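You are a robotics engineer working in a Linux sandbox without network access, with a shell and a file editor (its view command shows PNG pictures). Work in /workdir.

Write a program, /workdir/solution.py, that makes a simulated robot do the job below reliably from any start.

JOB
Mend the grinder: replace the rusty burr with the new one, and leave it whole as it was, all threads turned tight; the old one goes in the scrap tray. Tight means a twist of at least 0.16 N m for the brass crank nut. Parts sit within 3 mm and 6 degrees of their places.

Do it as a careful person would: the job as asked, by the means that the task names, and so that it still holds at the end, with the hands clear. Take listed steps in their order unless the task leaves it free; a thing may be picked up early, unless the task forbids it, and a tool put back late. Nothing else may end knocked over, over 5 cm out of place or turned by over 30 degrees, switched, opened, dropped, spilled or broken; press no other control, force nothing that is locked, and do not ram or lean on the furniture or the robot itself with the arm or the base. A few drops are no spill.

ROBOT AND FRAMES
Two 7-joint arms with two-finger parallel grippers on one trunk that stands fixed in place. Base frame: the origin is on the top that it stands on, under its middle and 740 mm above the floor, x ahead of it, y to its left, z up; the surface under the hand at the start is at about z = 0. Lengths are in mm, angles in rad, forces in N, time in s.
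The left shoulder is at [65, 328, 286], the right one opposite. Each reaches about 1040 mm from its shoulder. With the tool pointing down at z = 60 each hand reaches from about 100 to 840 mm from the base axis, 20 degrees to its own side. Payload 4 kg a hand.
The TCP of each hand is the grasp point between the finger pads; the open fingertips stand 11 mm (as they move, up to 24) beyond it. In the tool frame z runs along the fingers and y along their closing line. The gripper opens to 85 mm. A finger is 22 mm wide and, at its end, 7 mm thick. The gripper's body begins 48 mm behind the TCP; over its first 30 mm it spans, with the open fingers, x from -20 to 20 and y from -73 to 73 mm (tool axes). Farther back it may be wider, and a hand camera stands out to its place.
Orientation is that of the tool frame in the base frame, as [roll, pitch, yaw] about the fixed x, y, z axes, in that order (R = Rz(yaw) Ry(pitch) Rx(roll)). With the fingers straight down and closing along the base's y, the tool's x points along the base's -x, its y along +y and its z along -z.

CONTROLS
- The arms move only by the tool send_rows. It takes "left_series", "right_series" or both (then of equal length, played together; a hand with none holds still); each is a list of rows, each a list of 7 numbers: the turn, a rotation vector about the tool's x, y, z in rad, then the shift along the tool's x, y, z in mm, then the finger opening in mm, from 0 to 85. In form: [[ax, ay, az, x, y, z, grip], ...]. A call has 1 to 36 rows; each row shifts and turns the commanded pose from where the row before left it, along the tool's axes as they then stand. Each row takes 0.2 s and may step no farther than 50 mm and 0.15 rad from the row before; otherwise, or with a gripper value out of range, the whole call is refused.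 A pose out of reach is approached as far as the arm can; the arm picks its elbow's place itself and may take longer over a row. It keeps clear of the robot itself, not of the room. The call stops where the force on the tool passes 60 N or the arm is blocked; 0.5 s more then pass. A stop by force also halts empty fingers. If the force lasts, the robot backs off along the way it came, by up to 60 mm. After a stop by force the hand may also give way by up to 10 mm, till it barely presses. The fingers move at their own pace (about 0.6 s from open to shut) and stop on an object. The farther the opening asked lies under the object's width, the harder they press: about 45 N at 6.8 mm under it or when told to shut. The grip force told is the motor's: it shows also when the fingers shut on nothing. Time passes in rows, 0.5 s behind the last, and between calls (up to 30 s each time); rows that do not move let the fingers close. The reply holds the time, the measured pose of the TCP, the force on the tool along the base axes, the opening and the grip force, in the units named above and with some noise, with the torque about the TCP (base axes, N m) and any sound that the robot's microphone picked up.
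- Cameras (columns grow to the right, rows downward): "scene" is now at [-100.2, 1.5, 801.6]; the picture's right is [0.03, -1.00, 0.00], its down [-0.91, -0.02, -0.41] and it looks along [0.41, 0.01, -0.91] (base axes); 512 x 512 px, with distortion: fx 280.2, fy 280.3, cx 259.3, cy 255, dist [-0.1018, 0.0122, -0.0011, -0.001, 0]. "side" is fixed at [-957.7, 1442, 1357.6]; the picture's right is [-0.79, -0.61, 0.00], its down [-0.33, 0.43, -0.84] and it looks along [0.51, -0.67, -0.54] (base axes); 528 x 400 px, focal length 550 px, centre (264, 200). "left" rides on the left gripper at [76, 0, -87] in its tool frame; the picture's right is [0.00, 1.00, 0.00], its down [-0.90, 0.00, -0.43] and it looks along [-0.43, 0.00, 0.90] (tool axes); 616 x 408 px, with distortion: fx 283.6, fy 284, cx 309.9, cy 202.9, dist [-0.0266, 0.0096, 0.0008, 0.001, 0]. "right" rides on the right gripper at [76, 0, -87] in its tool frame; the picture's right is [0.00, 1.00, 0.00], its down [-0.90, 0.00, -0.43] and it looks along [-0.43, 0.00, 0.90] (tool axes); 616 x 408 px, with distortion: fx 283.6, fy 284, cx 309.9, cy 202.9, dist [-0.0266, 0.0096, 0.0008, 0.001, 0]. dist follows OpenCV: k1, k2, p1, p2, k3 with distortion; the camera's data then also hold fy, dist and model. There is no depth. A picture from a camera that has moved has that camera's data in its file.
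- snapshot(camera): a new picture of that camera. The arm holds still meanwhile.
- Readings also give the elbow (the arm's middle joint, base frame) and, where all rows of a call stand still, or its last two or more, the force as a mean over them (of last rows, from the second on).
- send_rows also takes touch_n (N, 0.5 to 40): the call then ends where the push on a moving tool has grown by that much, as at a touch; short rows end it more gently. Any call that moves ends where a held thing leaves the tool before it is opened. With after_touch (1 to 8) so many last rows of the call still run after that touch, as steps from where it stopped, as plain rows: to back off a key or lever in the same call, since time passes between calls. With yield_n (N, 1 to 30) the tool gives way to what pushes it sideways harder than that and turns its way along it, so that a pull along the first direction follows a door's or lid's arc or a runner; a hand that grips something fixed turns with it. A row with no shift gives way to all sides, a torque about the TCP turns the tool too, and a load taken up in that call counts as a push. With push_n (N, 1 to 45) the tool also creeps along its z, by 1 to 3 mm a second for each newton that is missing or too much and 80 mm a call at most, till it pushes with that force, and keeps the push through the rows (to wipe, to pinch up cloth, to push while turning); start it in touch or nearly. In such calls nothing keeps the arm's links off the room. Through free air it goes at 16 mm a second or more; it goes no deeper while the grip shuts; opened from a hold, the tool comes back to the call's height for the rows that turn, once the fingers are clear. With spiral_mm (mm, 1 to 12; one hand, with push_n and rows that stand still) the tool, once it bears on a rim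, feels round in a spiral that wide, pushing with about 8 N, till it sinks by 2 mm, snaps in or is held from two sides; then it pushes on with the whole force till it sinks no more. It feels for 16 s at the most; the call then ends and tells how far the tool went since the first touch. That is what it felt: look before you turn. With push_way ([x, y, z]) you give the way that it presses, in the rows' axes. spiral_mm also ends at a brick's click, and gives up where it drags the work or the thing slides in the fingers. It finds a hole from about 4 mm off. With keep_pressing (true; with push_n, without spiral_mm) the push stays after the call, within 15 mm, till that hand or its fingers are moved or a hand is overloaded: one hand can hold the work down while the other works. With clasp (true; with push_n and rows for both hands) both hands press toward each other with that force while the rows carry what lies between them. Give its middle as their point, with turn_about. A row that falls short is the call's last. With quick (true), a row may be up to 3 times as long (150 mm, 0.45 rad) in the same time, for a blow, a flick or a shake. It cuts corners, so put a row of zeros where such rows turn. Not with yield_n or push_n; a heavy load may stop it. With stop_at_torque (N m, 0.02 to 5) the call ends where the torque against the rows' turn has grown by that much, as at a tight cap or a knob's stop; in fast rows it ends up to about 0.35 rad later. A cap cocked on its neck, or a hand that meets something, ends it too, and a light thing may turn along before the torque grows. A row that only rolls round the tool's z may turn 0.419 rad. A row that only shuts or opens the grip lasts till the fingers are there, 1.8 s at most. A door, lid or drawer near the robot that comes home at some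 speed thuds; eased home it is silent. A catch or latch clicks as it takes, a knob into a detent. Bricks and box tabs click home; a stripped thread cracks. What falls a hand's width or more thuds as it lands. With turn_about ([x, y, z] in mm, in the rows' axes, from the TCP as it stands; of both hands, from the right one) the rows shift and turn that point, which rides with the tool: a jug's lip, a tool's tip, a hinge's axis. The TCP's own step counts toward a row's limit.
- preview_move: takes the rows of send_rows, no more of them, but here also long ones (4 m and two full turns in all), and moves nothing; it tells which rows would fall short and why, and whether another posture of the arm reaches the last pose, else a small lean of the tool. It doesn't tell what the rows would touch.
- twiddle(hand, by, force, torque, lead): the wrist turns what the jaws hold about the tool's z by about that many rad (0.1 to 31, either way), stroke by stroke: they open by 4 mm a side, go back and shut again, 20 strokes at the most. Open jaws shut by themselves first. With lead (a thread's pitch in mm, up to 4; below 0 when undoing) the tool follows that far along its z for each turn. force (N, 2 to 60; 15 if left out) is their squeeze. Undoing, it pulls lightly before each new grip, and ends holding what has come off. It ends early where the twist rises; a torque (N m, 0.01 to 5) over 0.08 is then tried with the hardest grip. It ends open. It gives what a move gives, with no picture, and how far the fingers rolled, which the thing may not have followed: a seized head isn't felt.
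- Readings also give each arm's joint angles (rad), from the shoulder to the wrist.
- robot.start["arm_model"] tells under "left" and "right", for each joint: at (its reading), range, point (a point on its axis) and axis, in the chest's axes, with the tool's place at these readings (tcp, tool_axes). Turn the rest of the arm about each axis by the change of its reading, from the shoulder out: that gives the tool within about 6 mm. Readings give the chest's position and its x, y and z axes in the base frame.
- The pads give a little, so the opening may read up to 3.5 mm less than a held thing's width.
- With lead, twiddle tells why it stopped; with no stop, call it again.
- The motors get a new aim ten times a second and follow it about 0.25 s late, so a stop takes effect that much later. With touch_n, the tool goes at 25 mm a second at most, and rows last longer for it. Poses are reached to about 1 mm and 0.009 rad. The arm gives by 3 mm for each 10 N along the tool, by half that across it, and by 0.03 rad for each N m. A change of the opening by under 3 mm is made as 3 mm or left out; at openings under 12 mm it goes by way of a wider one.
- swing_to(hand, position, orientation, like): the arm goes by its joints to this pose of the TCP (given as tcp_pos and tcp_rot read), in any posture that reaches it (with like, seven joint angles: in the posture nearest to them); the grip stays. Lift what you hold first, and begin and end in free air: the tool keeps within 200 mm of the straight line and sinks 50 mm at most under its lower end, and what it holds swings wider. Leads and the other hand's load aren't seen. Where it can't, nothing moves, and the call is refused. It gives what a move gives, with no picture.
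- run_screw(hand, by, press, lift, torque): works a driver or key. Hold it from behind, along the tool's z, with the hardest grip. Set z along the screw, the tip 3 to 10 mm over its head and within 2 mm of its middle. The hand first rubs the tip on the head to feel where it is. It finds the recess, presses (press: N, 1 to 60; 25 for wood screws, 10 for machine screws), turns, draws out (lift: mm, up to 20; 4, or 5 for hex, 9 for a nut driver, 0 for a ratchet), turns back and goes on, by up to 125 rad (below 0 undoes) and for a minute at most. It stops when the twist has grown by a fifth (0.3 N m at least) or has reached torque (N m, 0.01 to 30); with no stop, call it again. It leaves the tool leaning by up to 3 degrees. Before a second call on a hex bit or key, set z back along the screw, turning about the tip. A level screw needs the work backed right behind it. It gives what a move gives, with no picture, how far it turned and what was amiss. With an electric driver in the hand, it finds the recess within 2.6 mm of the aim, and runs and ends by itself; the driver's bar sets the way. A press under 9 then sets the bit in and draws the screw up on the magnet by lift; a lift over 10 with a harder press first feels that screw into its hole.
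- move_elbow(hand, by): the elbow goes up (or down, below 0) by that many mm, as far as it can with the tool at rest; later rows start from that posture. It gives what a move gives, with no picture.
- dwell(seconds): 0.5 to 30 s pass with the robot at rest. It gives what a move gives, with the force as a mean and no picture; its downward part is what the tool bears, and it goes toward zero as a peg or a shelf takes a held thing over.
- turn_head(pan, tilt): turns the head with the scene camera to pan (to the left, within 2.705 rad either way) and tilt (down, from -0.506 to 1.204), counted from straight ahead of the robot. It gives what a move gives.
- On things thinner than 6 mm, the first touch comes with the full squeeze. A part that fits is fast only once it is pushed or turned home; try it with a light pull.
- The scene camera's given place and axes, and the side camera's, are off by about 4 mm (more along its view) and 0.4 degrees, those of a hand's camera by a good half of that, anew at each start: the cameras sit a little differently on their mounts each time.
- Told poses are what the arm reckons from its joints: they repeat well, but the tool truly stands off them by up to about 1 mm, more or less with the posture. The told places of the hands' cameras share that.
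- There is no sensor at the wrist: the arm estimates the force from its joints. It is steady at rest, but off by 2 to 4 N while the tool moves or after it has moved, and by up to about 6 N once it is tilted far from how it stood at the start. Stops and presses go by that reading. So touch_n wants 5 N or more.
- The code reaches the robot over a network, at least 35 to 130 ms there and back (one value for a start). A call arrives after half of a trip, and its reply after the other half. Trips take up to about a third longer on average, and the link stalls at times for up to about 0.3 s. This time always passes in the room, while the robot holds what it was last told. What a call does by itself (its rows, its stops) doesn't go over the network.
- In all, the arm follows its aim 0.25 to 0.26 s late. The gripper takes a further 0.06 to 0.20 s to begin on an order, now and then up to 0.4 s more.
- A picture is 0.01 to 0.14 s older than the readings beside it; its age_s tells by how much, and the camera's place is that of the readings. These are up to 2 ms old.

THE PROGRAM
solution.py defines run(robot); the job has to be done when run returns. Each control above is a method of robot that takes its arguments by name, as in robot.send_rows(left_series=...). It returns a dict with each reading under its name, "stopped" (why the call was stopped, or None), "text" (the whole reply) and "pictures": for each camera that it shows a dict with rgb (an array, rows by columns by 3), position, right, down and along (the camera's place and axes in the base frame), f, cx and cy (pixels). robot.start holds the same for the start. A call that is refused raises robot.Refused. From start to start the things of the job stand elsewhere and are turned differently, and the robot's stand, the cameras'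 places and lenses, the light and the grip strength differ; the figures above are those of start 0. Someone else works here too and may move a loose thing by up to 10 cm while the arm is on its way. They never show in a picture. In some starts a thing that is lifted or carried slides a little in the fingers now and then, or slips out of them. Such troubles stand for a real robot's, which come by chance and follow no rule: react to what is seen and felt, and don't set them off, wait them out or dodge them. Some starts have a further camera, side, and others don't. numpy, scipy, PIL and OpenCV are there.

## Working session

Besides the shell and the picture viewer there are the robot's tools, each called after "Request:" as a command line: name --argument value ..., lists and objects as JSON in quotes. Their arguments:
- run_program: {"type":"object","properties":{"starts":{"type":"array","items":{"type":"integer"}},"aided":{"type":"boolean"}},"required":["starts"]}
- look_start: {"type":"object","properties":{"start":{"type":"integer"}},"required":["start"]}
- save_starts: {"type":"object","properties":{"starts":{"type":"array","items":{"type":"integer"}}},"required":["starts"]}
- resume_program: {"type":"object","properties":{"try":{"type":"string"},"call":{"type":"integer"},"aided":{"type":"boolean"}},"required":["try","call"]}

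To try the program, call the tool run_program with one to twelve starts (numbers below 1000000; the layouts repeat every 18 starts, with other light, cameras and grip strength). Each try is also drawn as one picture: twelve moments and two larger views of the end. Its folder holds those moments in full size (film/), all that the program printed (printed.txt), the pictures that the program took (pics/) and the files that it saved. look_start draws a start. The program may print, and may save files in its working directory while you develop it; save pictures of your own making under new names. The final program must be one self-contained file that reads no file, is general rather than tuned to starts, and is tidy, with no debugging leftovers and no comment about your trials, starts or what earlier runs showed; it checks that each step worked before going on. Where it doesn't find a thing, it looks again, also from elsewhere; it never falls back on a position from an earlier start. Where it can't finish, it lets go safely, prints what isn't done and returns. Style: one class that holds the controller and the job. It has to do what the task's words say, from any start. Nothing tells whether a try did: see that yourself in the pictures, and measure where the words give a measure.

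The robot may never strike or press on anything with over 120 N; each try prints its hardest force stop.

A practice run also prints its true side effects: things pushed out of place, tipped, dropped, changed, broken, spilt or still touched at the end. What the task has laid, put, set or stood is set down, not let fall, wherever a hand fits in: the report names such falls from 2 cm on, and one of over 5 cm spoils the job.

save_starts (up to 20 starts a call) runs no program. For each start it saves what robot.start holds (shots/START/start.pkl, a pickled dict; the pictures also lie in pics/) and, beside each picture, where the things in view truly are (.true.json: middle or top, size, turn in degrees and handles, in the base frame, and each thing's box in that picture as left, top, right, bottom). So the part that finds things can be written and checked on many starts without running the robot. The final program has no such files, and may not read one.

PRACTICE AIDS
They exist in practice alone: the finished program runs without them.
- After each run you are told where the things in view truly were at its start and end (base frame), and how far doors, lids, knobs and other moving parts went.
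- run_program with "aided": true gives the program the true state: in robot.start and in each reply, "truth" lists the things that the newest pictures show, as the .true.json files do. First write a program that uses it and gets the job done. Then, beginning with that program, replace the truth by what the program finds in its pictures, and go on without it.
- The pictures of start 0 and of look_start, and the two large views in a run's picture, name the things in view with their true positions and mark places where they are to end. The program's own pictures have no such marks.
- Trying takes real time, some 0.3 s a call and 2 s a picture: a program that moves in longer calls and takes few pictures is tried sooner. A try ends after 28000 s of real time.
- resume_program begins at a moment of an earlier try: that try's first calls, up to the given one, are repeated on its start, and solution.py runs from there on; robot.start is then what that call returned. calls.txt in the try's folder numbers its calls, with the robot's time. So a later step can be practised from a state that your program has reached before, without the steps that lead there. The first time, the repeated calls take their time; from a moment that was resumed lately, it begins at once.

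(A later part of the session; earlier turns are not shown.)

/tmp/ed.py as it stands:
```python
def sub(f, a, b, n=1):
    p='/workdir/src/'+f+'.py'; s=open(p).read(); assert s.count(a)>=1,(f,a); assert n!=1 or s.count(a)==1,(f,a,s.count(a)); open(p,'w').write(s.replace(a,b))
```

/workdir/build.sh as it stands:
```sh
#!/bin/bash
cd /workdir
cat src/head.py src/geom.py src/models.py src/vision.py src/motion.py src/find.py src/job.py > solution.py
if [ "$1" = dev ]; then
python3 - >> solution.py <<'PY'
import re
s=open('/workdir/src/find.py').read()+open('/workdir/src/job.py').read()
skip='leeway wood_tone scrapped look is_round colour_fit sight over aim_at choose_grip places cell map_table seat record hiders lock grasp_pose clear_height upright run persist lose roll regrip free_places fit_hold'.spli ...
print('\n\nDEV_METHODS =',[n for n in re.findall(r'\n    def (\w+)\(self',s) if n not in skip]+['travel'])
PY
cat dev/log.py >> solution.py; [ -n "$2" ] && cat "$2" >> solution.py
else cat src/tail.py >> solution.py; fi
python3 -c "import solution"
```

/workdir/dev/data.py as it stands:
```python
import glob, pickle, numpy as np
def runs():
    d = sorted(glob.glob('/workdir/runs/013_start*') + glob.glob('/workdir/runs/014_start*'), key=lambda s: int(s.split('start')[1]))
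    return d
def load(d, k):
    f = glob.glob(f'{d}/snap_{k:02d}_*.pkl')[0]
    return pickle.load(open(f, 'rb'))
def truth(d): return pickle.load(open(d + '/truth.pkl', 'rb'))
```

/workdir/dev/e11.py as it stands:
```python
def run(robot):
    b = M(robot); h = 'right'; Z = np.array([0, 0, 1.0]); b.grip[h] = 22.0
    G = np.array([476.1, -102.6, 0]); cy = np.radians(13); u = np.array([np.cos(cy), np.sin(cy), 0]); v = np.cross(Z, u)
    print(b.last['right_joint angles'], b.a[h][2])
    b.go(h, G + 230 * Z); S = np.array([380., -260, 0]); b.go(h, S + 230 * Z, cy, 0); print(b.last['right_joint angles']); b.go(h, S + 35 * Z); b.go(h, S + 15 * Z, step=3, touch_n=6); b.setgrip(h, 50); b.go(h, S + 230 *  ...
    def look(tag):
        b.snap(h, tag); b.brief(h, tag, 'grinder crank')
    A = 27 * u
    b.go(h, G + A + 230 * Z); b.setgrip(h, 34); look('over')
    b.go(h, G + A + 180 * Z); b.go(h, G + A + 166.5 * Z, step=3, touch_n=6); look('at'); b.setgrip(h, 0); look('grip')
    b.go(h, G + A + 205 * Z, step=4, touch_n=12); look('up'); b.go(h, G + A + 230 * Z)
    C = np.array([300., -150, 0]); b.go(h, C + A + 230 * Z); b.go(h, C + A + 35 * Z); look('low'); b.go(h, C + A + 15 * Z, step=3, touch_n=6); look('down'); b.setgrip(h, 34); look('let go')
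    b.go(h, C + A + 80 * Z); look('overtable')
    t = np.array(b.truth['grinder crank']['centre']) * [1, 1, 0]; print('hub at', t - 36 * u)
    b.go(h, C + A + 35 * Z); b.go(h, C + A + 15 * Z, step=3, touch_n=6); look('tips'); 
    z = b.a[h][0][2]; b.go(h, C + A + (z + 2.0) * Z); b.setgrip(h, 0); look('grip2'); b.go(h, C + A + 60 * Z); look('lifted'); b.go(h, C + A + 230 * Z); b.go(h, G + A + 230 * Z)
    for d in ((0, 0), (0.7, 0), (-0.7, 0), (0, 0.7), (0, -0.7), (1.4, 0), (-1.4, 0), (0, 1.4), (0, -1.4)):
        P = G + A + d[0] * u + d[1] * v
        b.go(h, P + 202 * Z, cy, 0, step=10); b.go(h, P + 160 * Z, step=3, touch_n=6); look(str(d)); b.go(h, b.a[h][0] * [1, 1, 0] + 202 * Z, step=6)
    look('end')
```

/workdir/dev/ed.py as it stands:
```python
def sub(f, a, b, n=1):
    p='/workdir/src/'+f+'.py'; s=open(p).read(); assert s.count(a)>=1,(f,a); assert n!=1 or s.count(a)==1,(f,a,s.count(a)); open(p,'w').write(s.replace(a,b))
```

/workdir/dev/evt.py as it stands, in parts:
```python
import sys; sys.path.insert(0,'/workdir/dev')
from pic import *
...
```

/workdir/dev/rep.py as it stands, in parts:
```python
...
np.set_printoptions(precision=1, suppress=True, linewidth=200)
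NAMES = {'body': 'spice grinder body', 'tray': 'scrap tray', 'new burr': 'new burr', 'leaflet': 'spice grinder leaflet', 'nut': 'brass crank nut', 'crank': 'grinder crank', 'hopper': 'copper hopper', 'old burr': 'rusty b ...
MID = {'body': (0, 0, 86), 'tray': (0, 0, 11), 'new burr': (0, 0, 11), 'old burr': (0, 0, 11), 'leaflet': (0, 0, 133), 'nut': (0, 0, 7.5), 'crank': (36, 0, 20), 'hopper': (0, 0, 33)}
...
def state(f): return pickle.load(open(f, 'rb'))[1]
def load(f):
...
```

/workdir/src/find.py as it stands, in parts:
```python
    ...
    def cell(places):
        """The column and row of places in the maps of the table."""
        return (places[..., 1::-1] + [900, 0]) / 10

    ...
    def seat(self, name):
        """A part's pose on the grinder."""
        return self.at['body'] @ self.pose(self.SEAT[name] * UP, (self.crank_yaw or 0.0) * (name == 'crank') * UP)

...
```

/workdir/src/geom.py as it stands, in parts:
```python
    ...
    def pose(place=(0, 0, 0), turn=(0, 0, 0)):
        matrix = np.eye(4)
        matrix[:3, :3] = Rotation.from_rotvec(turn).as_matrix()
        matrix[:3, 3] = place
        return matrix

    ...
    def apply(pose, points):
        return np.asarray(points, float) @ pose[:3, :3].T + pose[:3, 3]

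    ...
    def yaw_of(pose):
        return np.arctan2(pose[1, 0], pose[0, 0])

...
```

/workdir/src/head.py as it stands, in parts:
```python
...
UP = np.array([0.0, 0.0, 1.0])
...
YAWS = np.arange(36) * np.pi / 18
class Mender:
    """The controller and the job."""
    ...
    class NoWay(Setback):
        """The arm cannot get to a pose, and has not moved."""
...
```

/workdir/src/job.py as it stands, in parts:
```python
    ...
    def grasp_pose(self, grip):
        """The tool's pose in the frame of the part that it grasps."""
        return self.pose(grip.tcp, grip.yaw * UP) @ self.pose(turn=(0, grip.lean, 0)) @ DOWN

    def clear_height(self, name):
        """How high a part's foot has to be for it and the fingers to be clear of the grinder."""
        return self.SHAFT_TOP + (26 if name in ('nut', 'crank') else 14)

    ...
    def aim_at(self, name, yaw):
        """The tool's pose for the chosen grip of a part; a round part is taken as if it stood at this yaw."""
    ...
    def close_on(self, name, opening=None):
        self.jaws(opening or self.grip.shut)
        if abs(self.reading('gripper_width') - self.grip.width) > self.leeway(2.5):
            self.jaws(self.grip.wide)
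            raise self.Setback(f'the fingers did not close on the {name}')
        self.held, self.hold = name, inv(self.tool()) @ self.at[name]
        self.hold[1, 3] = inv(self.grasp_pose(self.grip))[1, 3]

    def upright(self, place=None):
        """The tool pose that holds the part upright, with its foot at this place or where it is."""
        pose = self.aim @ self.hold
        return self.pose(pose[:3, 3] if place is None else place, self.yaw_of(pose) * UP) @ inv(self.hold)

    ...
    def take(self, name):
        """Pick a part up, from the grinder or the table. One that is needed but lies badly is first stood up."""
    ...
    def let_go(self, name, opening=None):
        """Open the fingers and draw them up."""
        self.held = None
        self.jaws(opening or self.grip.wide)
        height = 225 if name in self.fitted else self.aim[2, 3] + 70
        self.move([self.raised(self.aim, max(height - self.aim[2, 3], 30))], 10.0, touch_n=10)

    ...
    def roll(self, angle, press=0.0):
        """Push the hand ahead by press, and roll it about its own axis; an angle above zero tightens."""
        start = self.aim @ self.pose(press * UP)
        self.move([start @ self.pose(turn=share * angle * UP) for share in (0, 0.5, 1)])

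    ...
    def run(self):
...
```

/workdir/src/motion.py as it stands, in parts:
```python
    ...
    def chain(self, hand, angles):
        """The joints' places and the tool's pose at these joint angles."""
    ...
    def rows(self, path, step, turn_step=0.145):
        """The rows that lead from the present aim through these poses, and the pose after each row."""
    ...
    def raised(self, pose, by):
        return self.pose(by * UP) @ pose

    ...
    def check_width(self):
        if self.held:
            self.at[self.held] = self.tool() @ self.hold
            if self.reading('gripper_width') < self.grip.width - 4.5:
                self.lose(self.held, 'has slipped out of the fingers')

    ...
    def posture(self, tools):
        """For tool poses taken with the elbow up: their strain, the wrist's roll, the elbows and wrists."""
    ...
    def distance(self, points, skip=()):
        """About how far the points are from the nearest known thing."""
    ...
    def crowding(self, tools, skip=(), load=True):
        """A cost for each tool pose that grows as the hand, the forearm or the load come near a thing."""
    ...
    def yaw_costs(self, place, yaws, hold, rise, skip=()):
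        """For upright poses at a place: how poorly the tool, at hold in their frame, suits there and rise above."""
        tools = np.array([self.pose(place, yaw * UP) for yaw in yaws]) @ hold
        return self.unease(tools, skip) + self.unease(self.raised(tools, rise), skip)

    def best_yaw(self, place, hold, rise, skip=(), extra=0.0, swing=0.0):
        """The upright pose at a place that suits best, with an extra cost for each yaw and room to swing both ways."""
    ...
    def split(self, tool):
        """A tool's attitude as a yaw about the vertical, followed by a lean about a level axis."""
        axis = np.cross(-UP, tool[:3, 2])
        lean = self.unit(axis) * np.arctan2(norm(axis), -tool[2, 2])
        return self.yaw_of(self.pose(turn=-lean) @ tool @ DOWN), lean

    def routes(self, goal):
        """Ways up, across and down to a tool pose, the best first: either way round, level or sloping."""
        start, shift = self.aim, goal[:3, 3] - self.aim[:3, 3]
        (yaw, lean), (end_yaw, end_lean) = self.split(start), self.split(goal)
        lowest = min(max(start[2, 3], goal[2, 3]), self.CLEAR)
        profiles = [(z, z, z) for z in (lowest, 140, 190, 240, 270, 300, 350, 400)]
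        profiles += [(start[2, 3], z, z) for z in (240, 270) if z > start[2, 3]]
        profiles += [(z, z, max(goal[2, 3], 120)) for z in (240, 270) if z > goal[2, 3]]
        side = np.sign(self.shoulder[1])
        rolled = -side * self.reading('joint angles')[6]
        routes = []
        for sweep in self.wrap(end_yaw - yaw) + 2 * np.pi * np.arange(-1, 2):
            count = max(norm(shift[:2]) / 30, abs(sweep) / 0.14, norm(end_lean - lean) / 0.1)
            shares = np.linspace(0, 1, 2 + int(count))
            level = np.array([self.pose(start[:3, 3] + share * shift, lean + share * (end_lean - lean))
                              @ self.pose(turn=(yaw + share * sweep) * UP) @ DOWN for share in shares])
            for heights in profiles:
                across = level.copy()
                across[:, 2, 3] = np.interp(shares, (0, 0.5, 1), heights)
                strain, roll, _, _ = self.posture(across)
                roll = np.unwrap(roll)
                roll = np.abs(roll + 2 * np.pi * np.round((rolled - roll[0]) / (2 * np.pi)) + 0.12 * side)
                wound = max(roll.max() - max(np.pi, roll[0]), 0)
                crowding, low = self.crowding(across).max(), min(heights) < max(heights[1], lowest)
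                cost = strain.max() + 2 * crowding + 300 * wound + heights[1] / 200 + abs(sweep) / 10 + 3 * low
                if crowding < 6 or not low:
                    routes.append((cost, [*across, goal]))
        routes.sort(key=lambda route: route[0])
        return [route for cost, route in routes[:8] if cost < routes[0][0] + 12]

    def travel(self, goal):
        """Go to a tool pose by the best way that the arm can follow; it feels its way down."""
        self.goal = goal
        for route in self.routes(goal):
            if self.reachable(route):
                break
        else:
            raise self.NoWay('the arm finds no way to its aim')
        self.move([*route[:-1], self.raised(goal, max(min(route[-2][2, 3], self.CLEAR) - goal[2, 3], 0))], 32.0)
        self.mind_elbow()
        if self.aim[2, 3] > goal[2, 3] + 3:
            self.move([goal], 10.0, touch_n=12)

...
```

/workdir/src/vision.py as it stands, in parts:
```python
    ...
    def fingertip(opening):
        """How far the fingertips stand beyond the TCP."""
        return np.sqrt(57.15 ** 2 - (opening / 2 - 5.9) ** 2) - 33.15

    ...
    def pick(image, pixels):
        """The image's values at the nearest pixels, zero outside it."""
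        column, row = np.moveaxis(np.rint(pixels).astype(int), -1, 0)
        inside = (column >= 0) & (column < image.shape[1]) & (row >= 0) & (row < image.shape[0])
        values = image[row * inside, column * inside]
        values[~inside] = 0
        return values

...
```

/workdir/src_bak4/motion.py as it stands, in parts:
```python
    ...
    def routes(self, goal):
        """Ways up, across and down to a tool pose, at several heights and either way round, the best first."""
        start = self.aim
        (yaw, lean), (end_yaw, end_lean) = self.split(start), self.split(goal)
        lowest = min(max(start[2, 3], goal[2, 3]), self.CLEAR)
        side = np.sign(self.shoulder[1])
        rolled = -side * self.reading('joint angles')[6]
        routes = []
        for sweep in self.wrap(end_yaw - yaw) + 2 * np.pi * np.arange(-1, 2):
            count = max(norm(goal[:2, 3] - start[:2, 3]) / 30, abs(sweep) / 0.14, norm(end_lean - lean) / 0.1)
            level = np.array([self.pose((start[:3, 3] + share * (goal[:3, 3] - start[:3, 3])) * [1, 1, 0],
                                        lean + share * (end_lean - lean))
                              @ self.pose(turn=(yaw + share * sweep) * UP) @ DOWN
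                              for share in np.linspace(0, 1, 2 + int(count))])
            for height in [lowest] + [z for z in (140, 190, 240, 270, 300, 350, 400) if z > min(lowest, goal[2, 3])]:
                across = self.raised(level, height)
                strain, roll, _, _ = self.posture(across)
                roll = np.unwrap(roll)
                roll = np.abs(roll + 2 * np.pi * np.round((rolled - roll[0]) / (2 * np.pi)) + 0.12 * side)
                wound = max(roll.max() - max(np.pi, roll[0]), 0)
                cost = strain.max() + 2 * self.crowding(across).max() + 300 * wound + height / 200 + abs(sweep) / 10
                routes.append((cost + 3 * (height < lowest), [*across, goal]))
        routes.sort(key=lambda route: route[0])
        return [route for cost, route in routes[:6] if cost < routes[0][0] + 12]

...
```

```bash
cd /workdir && cat > /tmp/e3.py <<'E'
import sys; sys.path.insert(0,'/workdir/dev')
from rep import *
import inspect
m,v=load('/workdir/runs/053_start120/v_020.pkl')
m.readings['right_joint angles']=[0.8,1.2,0.8,0.9,-0.2,0.8,-1.0]
m.at['hopper'][:2,3]=285,40; m.at['crank']=m.pose((546,-240,0),np.radians(-170)*UP)
name='new burr'; m.grip=m.GRIPS[name]
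place,grasp=m.at[name][:3,3],m.grasp_pose(m.grip)
print('costs',dict(zip(np.degrees(YAWS).round(),m.yaw_costs(place,YAWS,grasp,70,[name]).round(1))))
y0=m.yaw_of(m.best_yaw(place,grasp,70,[name])); print(np.degrees(y0))
s=open('/workdir/src/motion.py').read(); a=s.index('    def routes'); b=s.index('    def travel')
import textwrap
code=textwrap.dedent(s[a:b]).replace("            if crowding < 6","            print('  sweep %.1f'%sweep,np.round(heights),'strain %.1f crowd %.1f wound %.2f roll %.2f low %d cost %.1f'%(strain.max(),crowding,wound,roll.max(),low,cost)) if abs(sweep)<6.3 else 0\n            if crowding < 6")
exec(code)
goal=m.raised(m.aim_at(name,np.radians(120)),70)
for r in routes(m,goal): print(np.array(r)[[0,len(r)//2,-2],2,3])
E
python3 /tmp/e3.py | sed 's/np.float64//g'
```

```text
costs {(0.0): (5.2), (10.0): (11.0), (20.0): (29.1), (30.0): (69.9), (40.0): (95.0), (50.0): (99.1), (60.0): (94.5), (70.0): (64.9), (80.0): (26.9), (90.0): (8.3), (100.0): (3.2), (110.0): (3.1), (120.0): (3.6), (130.0): (4.7), (140.0): (6.7), (150.0): (8.1), (160.0): (8.0), (170.0): (11.0), (180.0): (16.0), (190.0): (24.4), (200.0): (38.2), (210.0): (52.9), (220.0): (63.2), (230.0): (64.4), (240.0): (57.9), (250.0): (42.1), (260.0): (23.0), (270.0): (8.5), (280.0): (4.6), (290.0): (4.7), (300.0): (6.1), (310.0): (13.0), (320.0): (13.1), (330.0): (13.2), (340.0): (13.3), (350.0): (5.0)}
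109.99999999999999
  sweep -0.5 [102. 102. 102.] strain 0.0 crowd 31.1 wound 0.00 roll 2.49 low 0 cost 62.7
  sweep -0.5 [140 140 140] strain 0.0 crowd 31.1 wound 0.00 roll 2.45 low 0 cost 62.9
  sweep -0.5 [190 190 190] strain 0.0 crowd 31.8 wound 0.00 roll 2.39 low 0 cost 64.6
  sweep -0.5 [240 240 240] strain 0.1 crowd 67.8 wound 0.00 roll 2.33 low 0 cost 137.0
  sweep -0.5 [270 270 270] strain 0.8 crowd 123.3 wound 0.00 roll 2.29 low 0 cost 248.9
  sweep -0.5 [300 300 300] strain 2.6 crowd 194.3 wound 0.00 roll 2.24 low 0 cost 392.6
  sweep -0.5 [350 350 350] strain 11.9 crowd 201.6 wound 0.00 roll 2.14 low 0 cost 417.0
  sweep -0.5 [400 400 400] strain 40.2 crowd 202.4 wound 0.00 roll 1.96 low 0 cost 447.1
  sweep -0.5 [102. 240. 240.] strain 0.0 crowd 67.8 wound 0.00 roll 2.33 low 1 cost 139.9
  sweep -0.5 [102. 270. 270.] strain 0.3 crowd 123.3 wound 0.00 roll 2.29 low 1 cost 251.4
  sweep -0.5 [240 240 120] strain 0.1 crowd 34.2 wound 0.00 roll 2.47 low 1 cost 72.8
  sweep -0.5 [270 270 120] strain 0.8 crowd 40.1 wound 0.00 roll 2.47 low 1 cost 85.4
  sweep 5.8 [102. 102. 102.] strain 0.0 crowd 30.8 wound 0.65 roll 3.80 low 0 cost 259.1
  sweep 5.8 [140 140 140] strain 0.0 crowd 30.8 wound 0.69 roll 3.83 low 0 cost 270.5
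  sweep 5.8 [190 190 190] strain 0.0 crowd 31.8 wound 0.75 roll 3.89 low 0 cost 289.1
  sweep 5.8 [240 240 240] strain 0.1 crowd 67.8 wound 0.81 roll 3.95 low 0 cost 380.2
  sweep 5.8 [270 270 270] strain 0.8 crowd 124.5 wound 0.85 roll 3.99 low 0 cost 507.1
  sweep 5.8 [300 300 300] strain 2.6 crowd 195.5 wound 0.90 roll 4.04 low 0 cost 665.4
  sweep 5.8 [350 350 350] strain 11.9 crowd 208.0 wound 1.00 roll 4.14 low 0 cost 730.4
  sweep 5.8 [400 400 400] strain 40.2 crowd 207.6 wound 1.18 roll 4.33 low 0 cost 813.0
  sweep 5.8 [102. 240. 240.] strain 0.0 crowd 67.8 wound 0.81 roll 3.95 low 1 cost 383.1
  sweep 5.8 [102. 270. 270.] strain 0.3 crowd 124.5 wound 0.85 roll 3.99 low 1 cost 509.6
  sweep 5.8 [240 240 120] strain 0.1 crowd 35.6 wound 0.67 roll 3.81 low 1 cost 277.7
  sweep 5.8 [270 270 120] strain 0.8 crowd 49.1 wound 0.67 roll 3.81 low 1 cost 305.7
[101.8 101.8 101.8]
[140. 140. 140.]
[190. 190. 190.]
```

```bash
cd /workdir; head -50 dev/off.py; echo ------; head -30 dev/kin.py; echo ----; grep -h "unreachable\|NoWay" runs/05[0-9]_*/log.txt runs/049*/log.txt 2>/dev/null | tr -s ' ' | cut -c1-220 | head -20
```

```text
import sys; sys.path.insert(0,'/workdir/dev')
from data import *
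src=''.join(open(f'/workdir/src/{n}.py').read() for n in ('head','geom','models','vision'))
exec(src)
np.set_printoptions(precision=2,suppress=True,linewidth=200)
def new():
    m=Mender.__new__(Mender); m.shapes=m.build_shapes(); m.mount=np.eye(4); m.wood=None; m.at={}; m.fitted=['old burr','hopper','crank','nut']; return m
CT=np.array([[0,-.902,-.4316,76],[1,0,0,0],[0,-.4316,.902,-87],[0,0,0,1.]])
def dev(m,pr,w=85):
    p,r=pr
    if p['rgb'].shape[1]==512: v=m.develop(p); v.rgb=p['rgb']; return v
    C=m.pose(p['position']); C[:3,:3]=np.column_stack([p['right'],p['down'],p['along']])
    v=m.develop(p,C@np.linalg.inv(CT),w); v.rgb=p['rgb']; return v
def draw(m,v,items,centre=None,size=120,s=4,gam=0.7):
    im=((v.rgb[:,:,::-1]/255.)**gam*255).astype(np.uint8); im=cv2.resize(im,None,fx=s,fy=s,interpolation=cv2.INTER_CUBIC)
    for n,T in items:
        P,N=m.outline(v,n,T,v.clear)
        for q in m.project(v,m.apply(T,P)): cv2.circle(im,tuple(np.rint((q+.5)*s-.5).astype(int)),1,(0,255,0),-1)
    if centre is not None:
        c=m.project(v,np.array(centre,float)); im=cv2.getRectSubPix(im,(size*s,size*s),tuple((c*s).tolist()))
    return im[::-1,::-1].copy()
def sheet(ims,cols,f='/tmp/m1.png'):
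    ims=list(ims)
    while len(ims)%cols: ims.append(ims[0]*0)
    cv2.imwrite(f,np.vstack([np.hstack(ims[i:i+cols]) for i in range(0,len(ims),cols)]))
NAMES={'body':'spice grinder body','tray':'scrap tray','new burr':'new burr','leaflet':'spice grinder leaflet','nut':'brass crank nut','crank':'grinder crank','hopper':'copper hopper','old burr':'rusty burr'}
------
def fk(start, hand, q):
    m = start['arm_model'][hand]
    R = np.array(start['chest axes'], float).T; t = np.array(start['chest position'], float); pts = []
    for p, a, d in zip(np.array(m['point']), np.array(m['axis']), np.array(q) - m['at']):
        pts.append(R @ p + t)
        T = Rot.from_rotvec(a / np.linalg.norm(a) * d).as_matrix()
        t = t + R @ (p - T @ p); R = R @ T
    return np.array(pts), R @ m['tcp'] + t, R @ np.array(m['tool_axes']).T
----
 519.4 ! unreachable [615.9 143.1 240. ] [615.9 143.1 240. ] z [0.0, 0.0, -1.0] 2 ow 1 (row 1: joint 6, 7 at its end (1 is at the shoulder); short by 12.0 mm and 0.0 rad; another posture of the arm reaches the las
 521.2 ! unreachable [615.9 142.6 240. ] [616.4 142.2 230.8] z [0.0, 0.0, -1.0] 27 ow 1 (row 1: joint 6, 7 at its end (1 is at the shoulder); short by 12.0 mm and 0.0 rad; another posture of the arm reaches the las
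 521.2 ! unreachable [615.9 142.6 270. ] [616.4 142.2 230.8] z [0.0, 0.0, -1.0] 27 ow 1 (row 1: joint 6, 7 at its end (1 is at the shoulder); short by 37.0 mm and 0.0 rad; another posture of the arm reaches the las
 521.2 ! unreachable [615.9 142.6 300. ] [616.4 142.2 230.8] z [0.0, 0.0, -1.0] 27 ow 1 (row 1: joint 6, 7 at its end (1 is at the shoulder); short by 64.0 mm and 0.0 rad; another posture of the arm reaches the las
 577.0 ! unreachable [ 340.2 -339.7 140. ] [ 170. -340. 270.] z [0.06, -0.34, -0.94] 10 ow 8, 9, 10 (row 8: the arm would meet the robot's body; short by 8.0 mm and 0.052 rad; no clear posture reaches the last pose from
 577.0 ! unreachable [ 340.2 -339.7 190. ] [ 170. -340. 270.] z [0.06, -0.34, -0.94] 10 ow 9, 10 (row 9: the arm would meet the other arm; short by 23.0 mm and 0.14 rad; no clear posture reaches the last pose from here;
 577.0 ! unreachable [ 340.2 -339.7 240. ] [ 170. -340. 270.] z [0.06, -0.34, -0.94] 10 ow 9 (row 9: the arm would meet the other arm; short by 20.0 mm and 0.122 rad; no clear posture reaches the last pose from here; it
 577.0 ! unreachable [ 340.2 -339.7 270. ] [ 170. -340. 270.] z [0.06, -0.34, -0.94] 10 ow 9 (row 9: the arm would meet the other arm; short by 16.0 mm and 0.105 rad; no clear posture reaches the last pose from here; it
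 577.0 ! unreachable [ 340.2 -339.7 270. ] [ 170. -340. 270.] z [0.06, -0.34, -0.94] 10 ow 9 (row 9: the arm would meet the other arm; short by 16.0 mm and 0.105 rad; no clear posture reaches the last pose from here; it
 577.0 ! unreachable [ 340.2 -339.7 269.4] [ 170. -340. 270.] z [0.06, -0.34, -0.94] 10 ow 9 (row 9: the arm would meet the other arm; short by 16.0 mm and 0.105 rad; no clear posture reaches the last pose from here; it
 577.0 !! RAISED NoWay the arm finds no way to its aim
 607.2 ! unreachable [614.8 142.8 240. ] [614.8 142.8 240. ] z [-0.01, 0.0, -1.0] 2 ow 1 (row 1: joint 6, 7 at its end (1 is at the shoulder); short by 12.0 mm and 0.0 rad; another posture of the arm reaches the las
 609.0 ! unreachable [614.8 142.8 240. ] [616.4 144.2 231.1] z [0.0, 0.0, -1.0] 25 ow 1 (row 1: joint 6, 7 at its end (1 is at the shoulder); short by 12.0 mm and 0.0 rad; another posture of the arm reaches the las
 609.0 ! unreachable [614.8 142.8 270. ] [616.4 144.2 231.1] z [0.0, 0.0, -1.0] 25 ow 1 (row 1: joint 6, 7 at its end (1 is at the shoulder); short by 37.0 mm and 0.0 rad; another posture of the arm reaches the las
 609.0 ! unreachable [614.8 142.8 300. ] [616.4 144.2 231.1] z [0.0, 0.0, -1.0] 25 ow 1 (row 1: joint 6, 7 at its end (1 is at the shoulder); short by 64.0 mm and 0.0 rad; another posture of the arm reaches the las
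```

```bash
cd /workdir && python3 - <<'E'
import sys; sys.path.insert(0,'/workdir/dev')
from rep import *
for lay in range(18):
    c=[d for d in sorted(glob.glob('runs/05[239]_start*')+glob.glob('runs/049_start*')) if int(d.split('start')[1])%18==lay]
    s=state(sorted(glob.glob(c[-1]+'/v_*.pkl'))[7])
    print(lay,len(c),s['hand'],{k:v[:2,3].round().astype(int).tolist() for k,v in s['at'].items() if k in('body','leaflet','tray','new burr','idle hand')}, 'leaf yaw %.0f'%np.degrees(Mender.yaw_of(s['at']['leaflet'])) if 'leaflet' in s['at'] else '', 'table',s['table'].min((0,1)),s['table'].max((0,1)))
E
```

```text
0 3 left {'leaflet': [593, -118], 'body': [183, 83], 'tray': [252, -130], 'new burr': [247, 232], 'idle hand': [350, -285]} leaf yaw -78 table [   0. -630.] [800. 840.]
1 3 right {'leaflet': [791, 183], 'body': [476, -102], 'tray': [752, -190], 'new burr': [267, 12], 'idle hand': [350, 285]} leaf yaw -0 table [   0. -390.] [1290.  450.]
2 3 right {'leaflet': [1283, 237], 'body': [561, -196], 'tray': [761, -161], 'new burr': [606, -8], 'idle hand': [350, 285]} leaf yaw -170 table [   0. -410.] [1390.  430.]
3 3 right {'leaflet': [772, 202], 'body': [424, -108], 'tray': [592, -58], 'new burr': [197, -30], 'idle hand': [350, 285]} leaf yaw 10 table [   0. -400.] [1170.  440.]
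4 3 right {'leaflet': [726, 182], 'body': [536, -209], 'tray': [828, -48], 'new burr': [486, -91], 'idle hand': [350, 285]} leaf yaw 5 table [   0. -400.] [1270.  430.]
5 3 right {'leaflet': [774, 277], 'body': [628, -125], 'tray': [812, -107], 'new burr': [694, 10], 'idle hand': [350, 284]} leaf yaw 2 table [   0. -410.] [1340.  420.]
6 3 right {'leaflet': [614, 150], 'body': [389, -124], 'tray': [642, -73], 'new burr': [226, 3], 'idle hand': [350, 284]} leaf yaw -2 table [   0. -400.] [1200.  430.]
7 2 right {'leaflet': [888, 171], 'body': [450, -67], 'tray': [670, -183], 'new burr': [601, 48], 'idle hand': [350, 285]} leaf yaw 0 table [   0. -400.] [1340.  450.]
8 2 right {'leaflet': [672, 147], 'body': [375, -169], 'tray': [658, -70], 'new burr': [484, -34], 'idle hand': [350, 285]} leaf yaw -8 table [   0. -410.] [1170.  430.]
9 2 right {'leaflet': [804, 231], 'body': [582, -185], 'tray': [726, 6], 'new burr': [397, 35], 'idle hand': [350, 285]} leaf yaw 0 table [   0. -400.] [1310.  430.]
10 2 right {'leaflet': [938, 144], 'body': [694, -185], 'tray': [900, -77], 'new burr': [516, -41], 'idle hand': [350, 285]} leaf yaw -8 table [   0. -390.] [1350.  440.]
11 2 right {'leaflet': [638, 205], 'body': [481, -149], 'tray': [702, -18], 'new burr': [429, 0], 'idle hand': [350, 285]} leaf yaw 10 table [   0. -400.] [1180.  440.]
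12 2 right {'leaflet': [896, 278], 'body': [562, -34], 'tray': [805, -98], 'new burr': [412, 79], 'idle hand': [350, 285]} leaf yaw -160 table [   0. -410.] [1340.  430.]
13 2 right {'leaflet': [1147, 241], 'body': [590, -2], 'tray': [808, -139], 'new burr': [365, -83], 'idle hand': [350, 284]} leaf yaw 12 table [   0. -400.] [1390.  440.]
14 4 left {'leaflet': [564, -214], 'body': [247, 65], 'tray': [312, -178], 'new burr': [154, 206], 'idle hand': [350, -285]} leaf yaw -90 table [   0. -670.] [740. 780.]
15 5 left {'leaflet': [428, -204], 'body': [619, 144], 'tray': [432, 91], 'new burr': [725, -106], 'idle hand': [350, -285]} leaf yaw -165 table [   0. -450.] [1390.  400.]
16 2 right {'leaflet': [787, 154], 'body': [459, -61], 'tray': [805, -176], 'new burr': [266, -135], 'idle hand': [350, 285]} leaf yaw -7 table [   0. -400.] [1270.  430.]
17 2 right {'leaflet': [744, 243], 'body': [545, -137], 'tray': [755, -4], 'new burr': [389, 100], 'idle hand': [350, 285]} leaf yaw 18 table [   0. -400.] [1260.  420.]
```

```bash
cd /workdir && cat > dev/plan.py <<'E'
"""Offline kinematic run of the job's travels, with jittered layouts; measures true clearance with a fine hand model."""
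import sys, pickle, glob, numpy as np, cv2, io, contextlib
SRC = sys.argv[1]; SEEDS = range(int(sys.argv[2]), int(sys.argv[3]))
exec(''.join(open(f'/workdir/{SRC}/{n}.py').read() for n in ('head', 'geom', 'models', 'vision', 'motion', 'find', 'job')))
np.set_printoptions(precision=1, suppress=True, linewidth=200)
LAY = {}
for lay in range(18):
    c = [d for d in sorted(glob.glob('/workdir/runs/05[239]_start*') + glob.glob('/workdir/runs/049_start*')) if int(d.split('start')[1]) % 18 == lay]
    LAY[lay] = [pickle.load(open(sorted(glob.glob(x + '/v_*.pkl'))[6], 'rb'))[1] for x in c], pickle.load(open(f'/workdir/shots/{lay}/start.pkl', 'rb'))
class R:
    class Refused(Exception): pass
class Sim(Mender):
    def __init__(s, seed):
        s.rng = np.random.default_rng(seed); states, start = LAY[seed % 18]; st = states[seed // 18 % len(states)]
        r = R(); r.start = start; super().__init__(r); s.seed = seed
        for k in ('at', 'fitted'): setattr(s, k, {n: p.copy() for n, p in st[k].items()})
        for k in ('crank_yaw', 'hand', 'table', 'inland', 'bare', 'shoulder'): setattr(s, k, st[k])
        s.aim = s.goal = st['tool']; s.roll7 = s.posture(s.aim[None])[1][0]; s.log = []; s.noway = 0; s.step = ''
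        s.wild = seed // 18 % 2
        for n in ('tray', 'new burr'): s.nudge(n, 100 if s.wild else 12)
    def nudge(s, n, by):
        for _ in range(50):
            p = s.at[n].copy(); a = s.rng.uniform(0, 6.3); p[:2, 3] += s.rng.uniform(0, by) * np.array([np.cos(a), np.sin(a)])
            if s.distance(p[None, :3, 3] + 10 * UP, [n])[0] > {'tray': 85, 'crank': 85}.get(n, 45) and s.pick(s.inland, s.cell(p[None, :3, 3]))[0] > 60: s.at[n] = p; return
    def tool(s, hand=None): return s.aim
    def reading(s, name):
        if name == 'joint angles': return np.array([0, 0, 0, 0, 0, 0, -np.sign(s.shoulder[1]) * s.roll7])
        return np.array(s.grip.width if s.grip else 85.0)
    def dense(s, path):
        poses = s.rows(path, 6.0, 0.04)[1]
        return np.array([s.aim, *poses])
    def reachable(s, path):
        p = np.array(s.rows(path, 25.0)[1]); strain, roll, _, wr = s.posture(p)
        roll = np.unwrap(np.r_[s.roll7, roll])
        others = [n for n in s.at if n != 'idle hand']
        idle = s.distance(wr, others).min() - 58
        return strain.max() < 45 and np.abs(roll).max() < 3.3 and idle > -25
    def follow(s, path, step=30.0, **o):
        p = np.array(s.rows(path, 25.0)[1]); s.roll7 = np.unwrap(np.r_[s.roll7, s.posture(p)[1]])[-1]
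        s.aim = path[-1]; s.check_width(); return False
    def clearance(s, tools):
        gap = max(s.opening, s.grip.width if s.held else 0); tip = s.fingertip(gap); g = s.grid
        pts = [g([-11, 0, 11], [gap / 2, gap / 2 + 8], np.linspace(tip - 38, tip, 6)), g([-20, 0, 20], np.linspace(gap / 2 + 3, gap / 2 + 28, 4), [tip - 45]), g(np.linspace(-20, 20, 6), np.linspace(0, 73, 10), [-48, -62, -78])]
        pts = np.vstack(pts); pts = np.vstack([pts, pts * [1, -1, 1]]); balls = np.vstack([np.c_[pts, np.zeros(len(pts))], s.HAND_BALLS[6:]])
        if s.held: c = s.apply(s.hold, np.vstack([x[::3] for x in s.shapes[s.held].bulk])); balls = np.vstack([balls, np.c_[c, np.zeros(len(c))]])
        P = np.einsum('nij,bj->nbi', tools[:, :3, :3], balls[:, :3]) + tools[:, None, :3, 3]
        best = {n: (s.distance(P, [k for k in s.at if k != n]) - balls[:, 3]).min(1) for n in s.at if n not in ('idle hand', s.held)}
        n = min(best, key=lambda k: best[k].min()); return best[n].min(), n, best[n][0], best[n][-1]
    def travel(s, goal):
        s.goal = goal; rs = s.routes(goal)
        for i, route in enumerate(rs):
            if s.reachable(route): break
        else:
            s.noway += 1; s.log.append(('noway', s.step, len(rs), s.aim[:3, 3], goal[:3, 3])); raise s.NoWay('no way')
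        gap, thing, g0, g1 = s.clearance(s.dense(route))
        s.log.append((gap, s.step, thing, round(g0), round(g1), s.aim[:3, 3], goal[:3, 3], np.array(route[:-1])[:, 2, 3][[0, (len(route) - 1) // 2, -1]]))
        s.follow(route)
    def jaws(s, o): s.opening = float(o)
    def centre(s, goal, point): s.follow([goal])
    def look(s): return None
    def find(s, name, leeway=15): return True
    def locate(s, *a): return True
    def measure_hold(s, v): pass
    def rest(s, h): s.aim = s.chain(h, s.REST)[1]
    def unscrew(s): s.close_on('nut')
    def screw_on(s): s.let_go('nut')
    def settle_crank(s, limit): s.let_go('crank')
    def sag(s): return 0.0
    def draw_off(s):
        s.follow([s.upright([*(s.aim @ s.hold)[:2, 3], s.clear_height(s.held)])]); del s.fitted[s.held]
    def set_down(s, pose, opening=None):
        n = s.held; s.follow([pose @ inv(s.hold)]); s.at[n] = pose; s.let_go(n, opening)
        if s.wild and n != 'old burr' and s.rng.random() < 0.5: s.nudge(n, 150)
    def slide_on(s):
        name = s.held; high = s.clear_height(name); pose = s.seat(name)
        if name != 'crank': pose = s.best_yaw(pose[:3, 3], inv(s.hold), high - pose[2, 3], ['body', *s.fitted], swing=np.pi / 2 * (name == 'nut'))
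        s.travel(s.raised(pose, high - pose[2, 3]) @ inv(s.hold)); s.follow([pose @ inv(s.hold)]); s.fitted[name] = inv(s.at['body']) @ s.seat(name); s.at[name] = s.seat(name)
    def install(s, name):
        s.take(name); s.slide_on(); s.let_go(name); s.at[name] = s.seat(name)
    def prepare(s): pass
    def calibrate(s): pass
    def persist(s, action, *a):
        s.step = action.__name__ + ' ' + ' '.join(a); return super().persist(action, *a)
logs = []
for seed in SEEDS:
    m = Sim(seed); out = io.StringIO()
    with contextlib.redirect_stdout(out): m.run()
    if 'mended' not in out.getvalue() or 'stays' in out.getvalue(): print(seed, 'FAILED', out.getvalue().strip().split('\n')[-1][:120])
    for l in m.log:
        if l[0] == 'noway': print(seed, seed % 18, *l) if m.noway < 4 else 0
        else:
            logs.append(l[0] if l[0] < min(l[3], l[4]) - 2 else 99)
            if logs[-1] < 15: print(seed, seed % 18, 'gap %.0f' % l[0], *l[1:])
logs = np.array(logs); print(len(logs), 'travels; gaps <0, <8, <15, <25:', [(logs < x).sum() for x in (0, 8, 15, 25)])
E
(time python3 dev/plan.py src 0 54 > /tmp/p0.txt 2>&1) 2>&1 | grep real & python3 dev/plan.py src 54 108 > /tmp/p1.txt 2>&1; wait; cat /tmp/p0.txt /tmp/p1.txt | sed 's/np.int64//g' | tr -s ' ' | cut -c1-170 | tail -70
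```

```text
real	6m30.340s
12 12 gap 8 install new burr body 67 121 [795. -73. 101.] [402.4 92.8 97. ] [190. 190. 190.]
30 12 noway install new burr 1 [458.8 115.8 72. ] [560.5 -38.9 213. ]
30 12 gap 13 install new burr body 92 17 [458.8 115.8 190. ] [556.5 -31.9 213. ] [213. 213. 213.]
974 travels; gaps <0, <8, <15, <25: [(0), (0), (2), (4)]
54 0 gap 8 install crank leaflet 288 62 [184.9 84.7 225. ] [706.8 182.7 95. ] [270. 270. 270.]
54 0 gap 7 install crank leaflet 58 283 [706.8 182.7 70. ] [195.3 61.4 223. ] [270. 270. 270.]
84 12 gap -2 install new burr body 76 106 [794. -95.2 101. ] [402.9 81.6 97. ] [190. 190. 190.]
84 12 noway install new burr 1 [402.9 81.6 72. ] [560.9 -37.5 213. ]
84 12 gap 13 install new burr body 119 17 [402.9 81.6 190. ] [556.9 -30.5 213. ] [213. 213. 213.]
104 14 gap 14 scrap body 17 177 [247. 69.2 213. ] [ 348.9 -237.3 141. ] [213. 213. 213.]
978 travels; gaps <0, <8, <15, <25: [(1), (3), (5), (8)]
```

```bash
cd /workdir && python3 - <<'E'
import sys; sys.path.insert(0,'dev')
from ed import sub
sub('motion','''        """Ways up, across and down to a tool pose, the best first: either way round, level or sloping."""''',
'''        """Ways up, across and down to a tool pose, the best first: either way round, level or sloping.

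        Ways that come close to a thing are left out; the robot itself sees to it that the arms don't meet.
        """''')
sub('motion','''        profiles = [(z, z, z) for z in (lowest, 140, 190, 240, 270, 300, 350, 400)]
        profiles += [(start[2, 3], z, z) for z in (240, 270) if z > start[2, 3]]
        profiles += [(z, z, max(goal[2, 3], 120)) for z in (240, 270) if z > goal[2, 3]]
''','''        profiles = [(0.5, z, z, z) for z in (lowest, 140, 190, 240, 270, 300, 350, 400)]
        profiles += [(knee, start[2, 3], z, z) for z in (240, 270) if z > start[2, 3] for knee in (0.25, 0.5)]
        profiles += [(knee, z, z, max(goal[2, 3], 120)) for z in (240, 270) if z > goal[2, 3] for knee in (0.5, 0.75)]
''')
sub('motion','''            for heights in profiles:
                across = level.copy()
                across[:, 2, 3] = np.interp(shares, (0, 0.5, 1), heights)
                strain, roll, _, _ = self.posture(across)
''','''            for knee, *heights in profiles:
                across = level.copy()
                across[:, 2, 3] = np.interp(shares, (0, knee, 1), heights)
                low = min(heights) < max(heights[1], lowest)
                if self.crowding(across, ['idle hand']).max() > (4 if low else 6.5):
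                    continue
                strain, roll, _, _ = self.posture(across)
''')
sub('motion','''                crowding, low = self.crowding(across).max(), min(heights) < max(heights[1], lowest)
                cost = strain.max() + 2 * crowding + 300 * wound + heights[1] / 200 + abs(sweep) / 10 + 3 * low
                if crowding < 6 or not low:
                    routes.append((cost, [*across, goal]))
''','''                cost = strain.max() + 2 * self.crowding(across).max() + 300 * wound
                routes.append((cost + heights[1] / 200 + abs(sweep) / 10 + 3 * low, [*across, goal]))
''')
s=open('dev/plan.py').read()
s=s.replace("gap, thing, g0, g1 = s.clearance(s.dense(route))","c = s.crowding(np.array(route[:-1]), ['idle hand']).max(); CR.append((c, s.posture(np.array(route[:-1]))[0].max(), i)); gap, thing, g0, g1 = s.clearance(s.dense(route)) if c > 1 else (99, '', 99, 99); thing += ' c%.1f' % c")
s=s.replace("class R:","CR = []\nclass R:",1)
s+="CR = np.array(CR); print('crowd >2,4,6.5,9:', [(CR[:, 0] > x).sum() for x in (2, 4, 6.5, 9)], 'strain >5,15,30:', [(CR[:, 1] > x).sum() for x in (5, 15, 30)], 'not first', (CR[:, 2] > 0).sum())\n"
open('dev/plan.py','w').write(s)
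E
export OMP_NUM_THREADS=1 OPENBLAS_NUM_THREADS=1; (time timeout 560 python3 dev/plan.py src 0 108 > /tmp/p0.txt 2>&1) 2>&1 | grep real & timeout 560 python3 dev/plan.py src_bak9 0 108 > /tmp/p1.txt 2>&1; wait; for f in /tmp/p0.txt /tmp/p1.txt; do echo == $f; cat $f | sed 's/np.int64//g' | tr -s ' ' | cut -c1-170 | tail -40; done
```

```text
real	9m20.021s
== /tmp/p0.txt
== /tmp/p1.txt
12 12 gap 8 install new burr body c10.7 67 121 [795. -73. 101.] [402.4 92.8 97. ] [190. 190. 190.]
30 12 noway install new burr 1 [458.8 115.8 72. ] [560.5 -38.9 213. ]
30 12 gap 13 install new burr body c6.0 92 17 [458.8 115.8 190. ] [556.5 -31.9 213. ] [213. 213. 213.]
54 0 gap 8 install crank leaflet c11.5 288 62 [184.9 84.7 225. ] [706.8 182.7 95. ] [270. 270. 270.]
54 0 gap 7 install crank leaflet c6.6 58 283 [706.8 182.7 70. ] [195.3 61.4 223. ] [270. 270. 270.]
84 12 gap -2 install new burr body c13.9 76 106 [794. -95.2 101. ] [402.9 81.6 97. ] [190. 190. 190.]
84 12 noway install new burr 1 [402.9 81.6 72. ] [560.9 -37.5 213. ]
84 12 gap 13 install new burr body c6.1 119 17 [402.9 81.6 190. ] [556.9 -30.5 213. ] [213. 213. 213.]
104 14 gap 14 scrap body c5.5 17 177 [247. 69.2 213. ] [ 348.9 -237.3 141. ] [213. 213. 213.]
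1952 travels; gaps <0, <8, <15, <25: [(1), (3), (7), (10)]
crowd >2,4,6.5,9: [(9), (7), (4), (3)] strain >5,15,30: [(18), (0), (0)] not first 0
```

```bash
cd /workdir && export OMP_NUM_THREADS=1 OPENBLAS_NUM_THREADS=1; sed -i 's/^SRC = sys.argv\[1\]; SEEDS = .*/SRC = sys.argv[1]; SEEDS = eval(sys.argv[2])/' dev/plan.py; (time timeout 560 python3 -u dev/plan.py src "[12+18*i for i in range(30)]+[54,104]" > /tmp/p0.txt 2>&1) 2>&1 | grep real & timeout 560 python3 -u dev/plan.py src "[i for i in range(54) if i%18!=12]" > /tmp/p1.txt 2>&1; wait; for f in /tmp/p0.txt /tmp/p1.txt; do echo == $f; cat $f | sed 's/np.int64//g' | tr -s ' ' | cut -c1-170 | tail -40; done
```

```text
real	3m9.932s
== /tmp/p0.txt
84 12 noway install new burr 1 [794. -95.2 101. ] [402.9 81.6 97. ]
174 12 noway install new burr 1 [ 879.4 -137.4 101. ] [445.3 64.1 97. ]
246 12 gap 14 install new burr body c3.9 72 58 [805. -67. 101.] [423.6 11.9 97. ] [240. 230.8 120. ]
104 14 gap 14 scrap body c5.5 17 177 [247. 69.2 213. ] [ 348.9 -237.3 141. ] [213. 213. 213.]
578 travels; gaps <0, <8, <15, <25: [(0), (0), (2), (12)]
crowd >2,4,6.5,9: [(6), (2), (0), (0)] strain >5,15,30: [(4), (2), (1)] not first 0
== /tmp/p1.txt
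920 travels; gaps <0, <8, <15, <25: [(0), (0), (0), (0)]
crowd >2,4,6.5,9: [(0), (0), (0), (0)] strain >5,15,30: [(7), (0), (0)] not first 0
```

```bash
cd /workdir && rm -rf src_bak10 && cp -r src src_bak10 && ./build.sh dev && awk 'length>120' src/*.py | wc -l
```

```text
0
```

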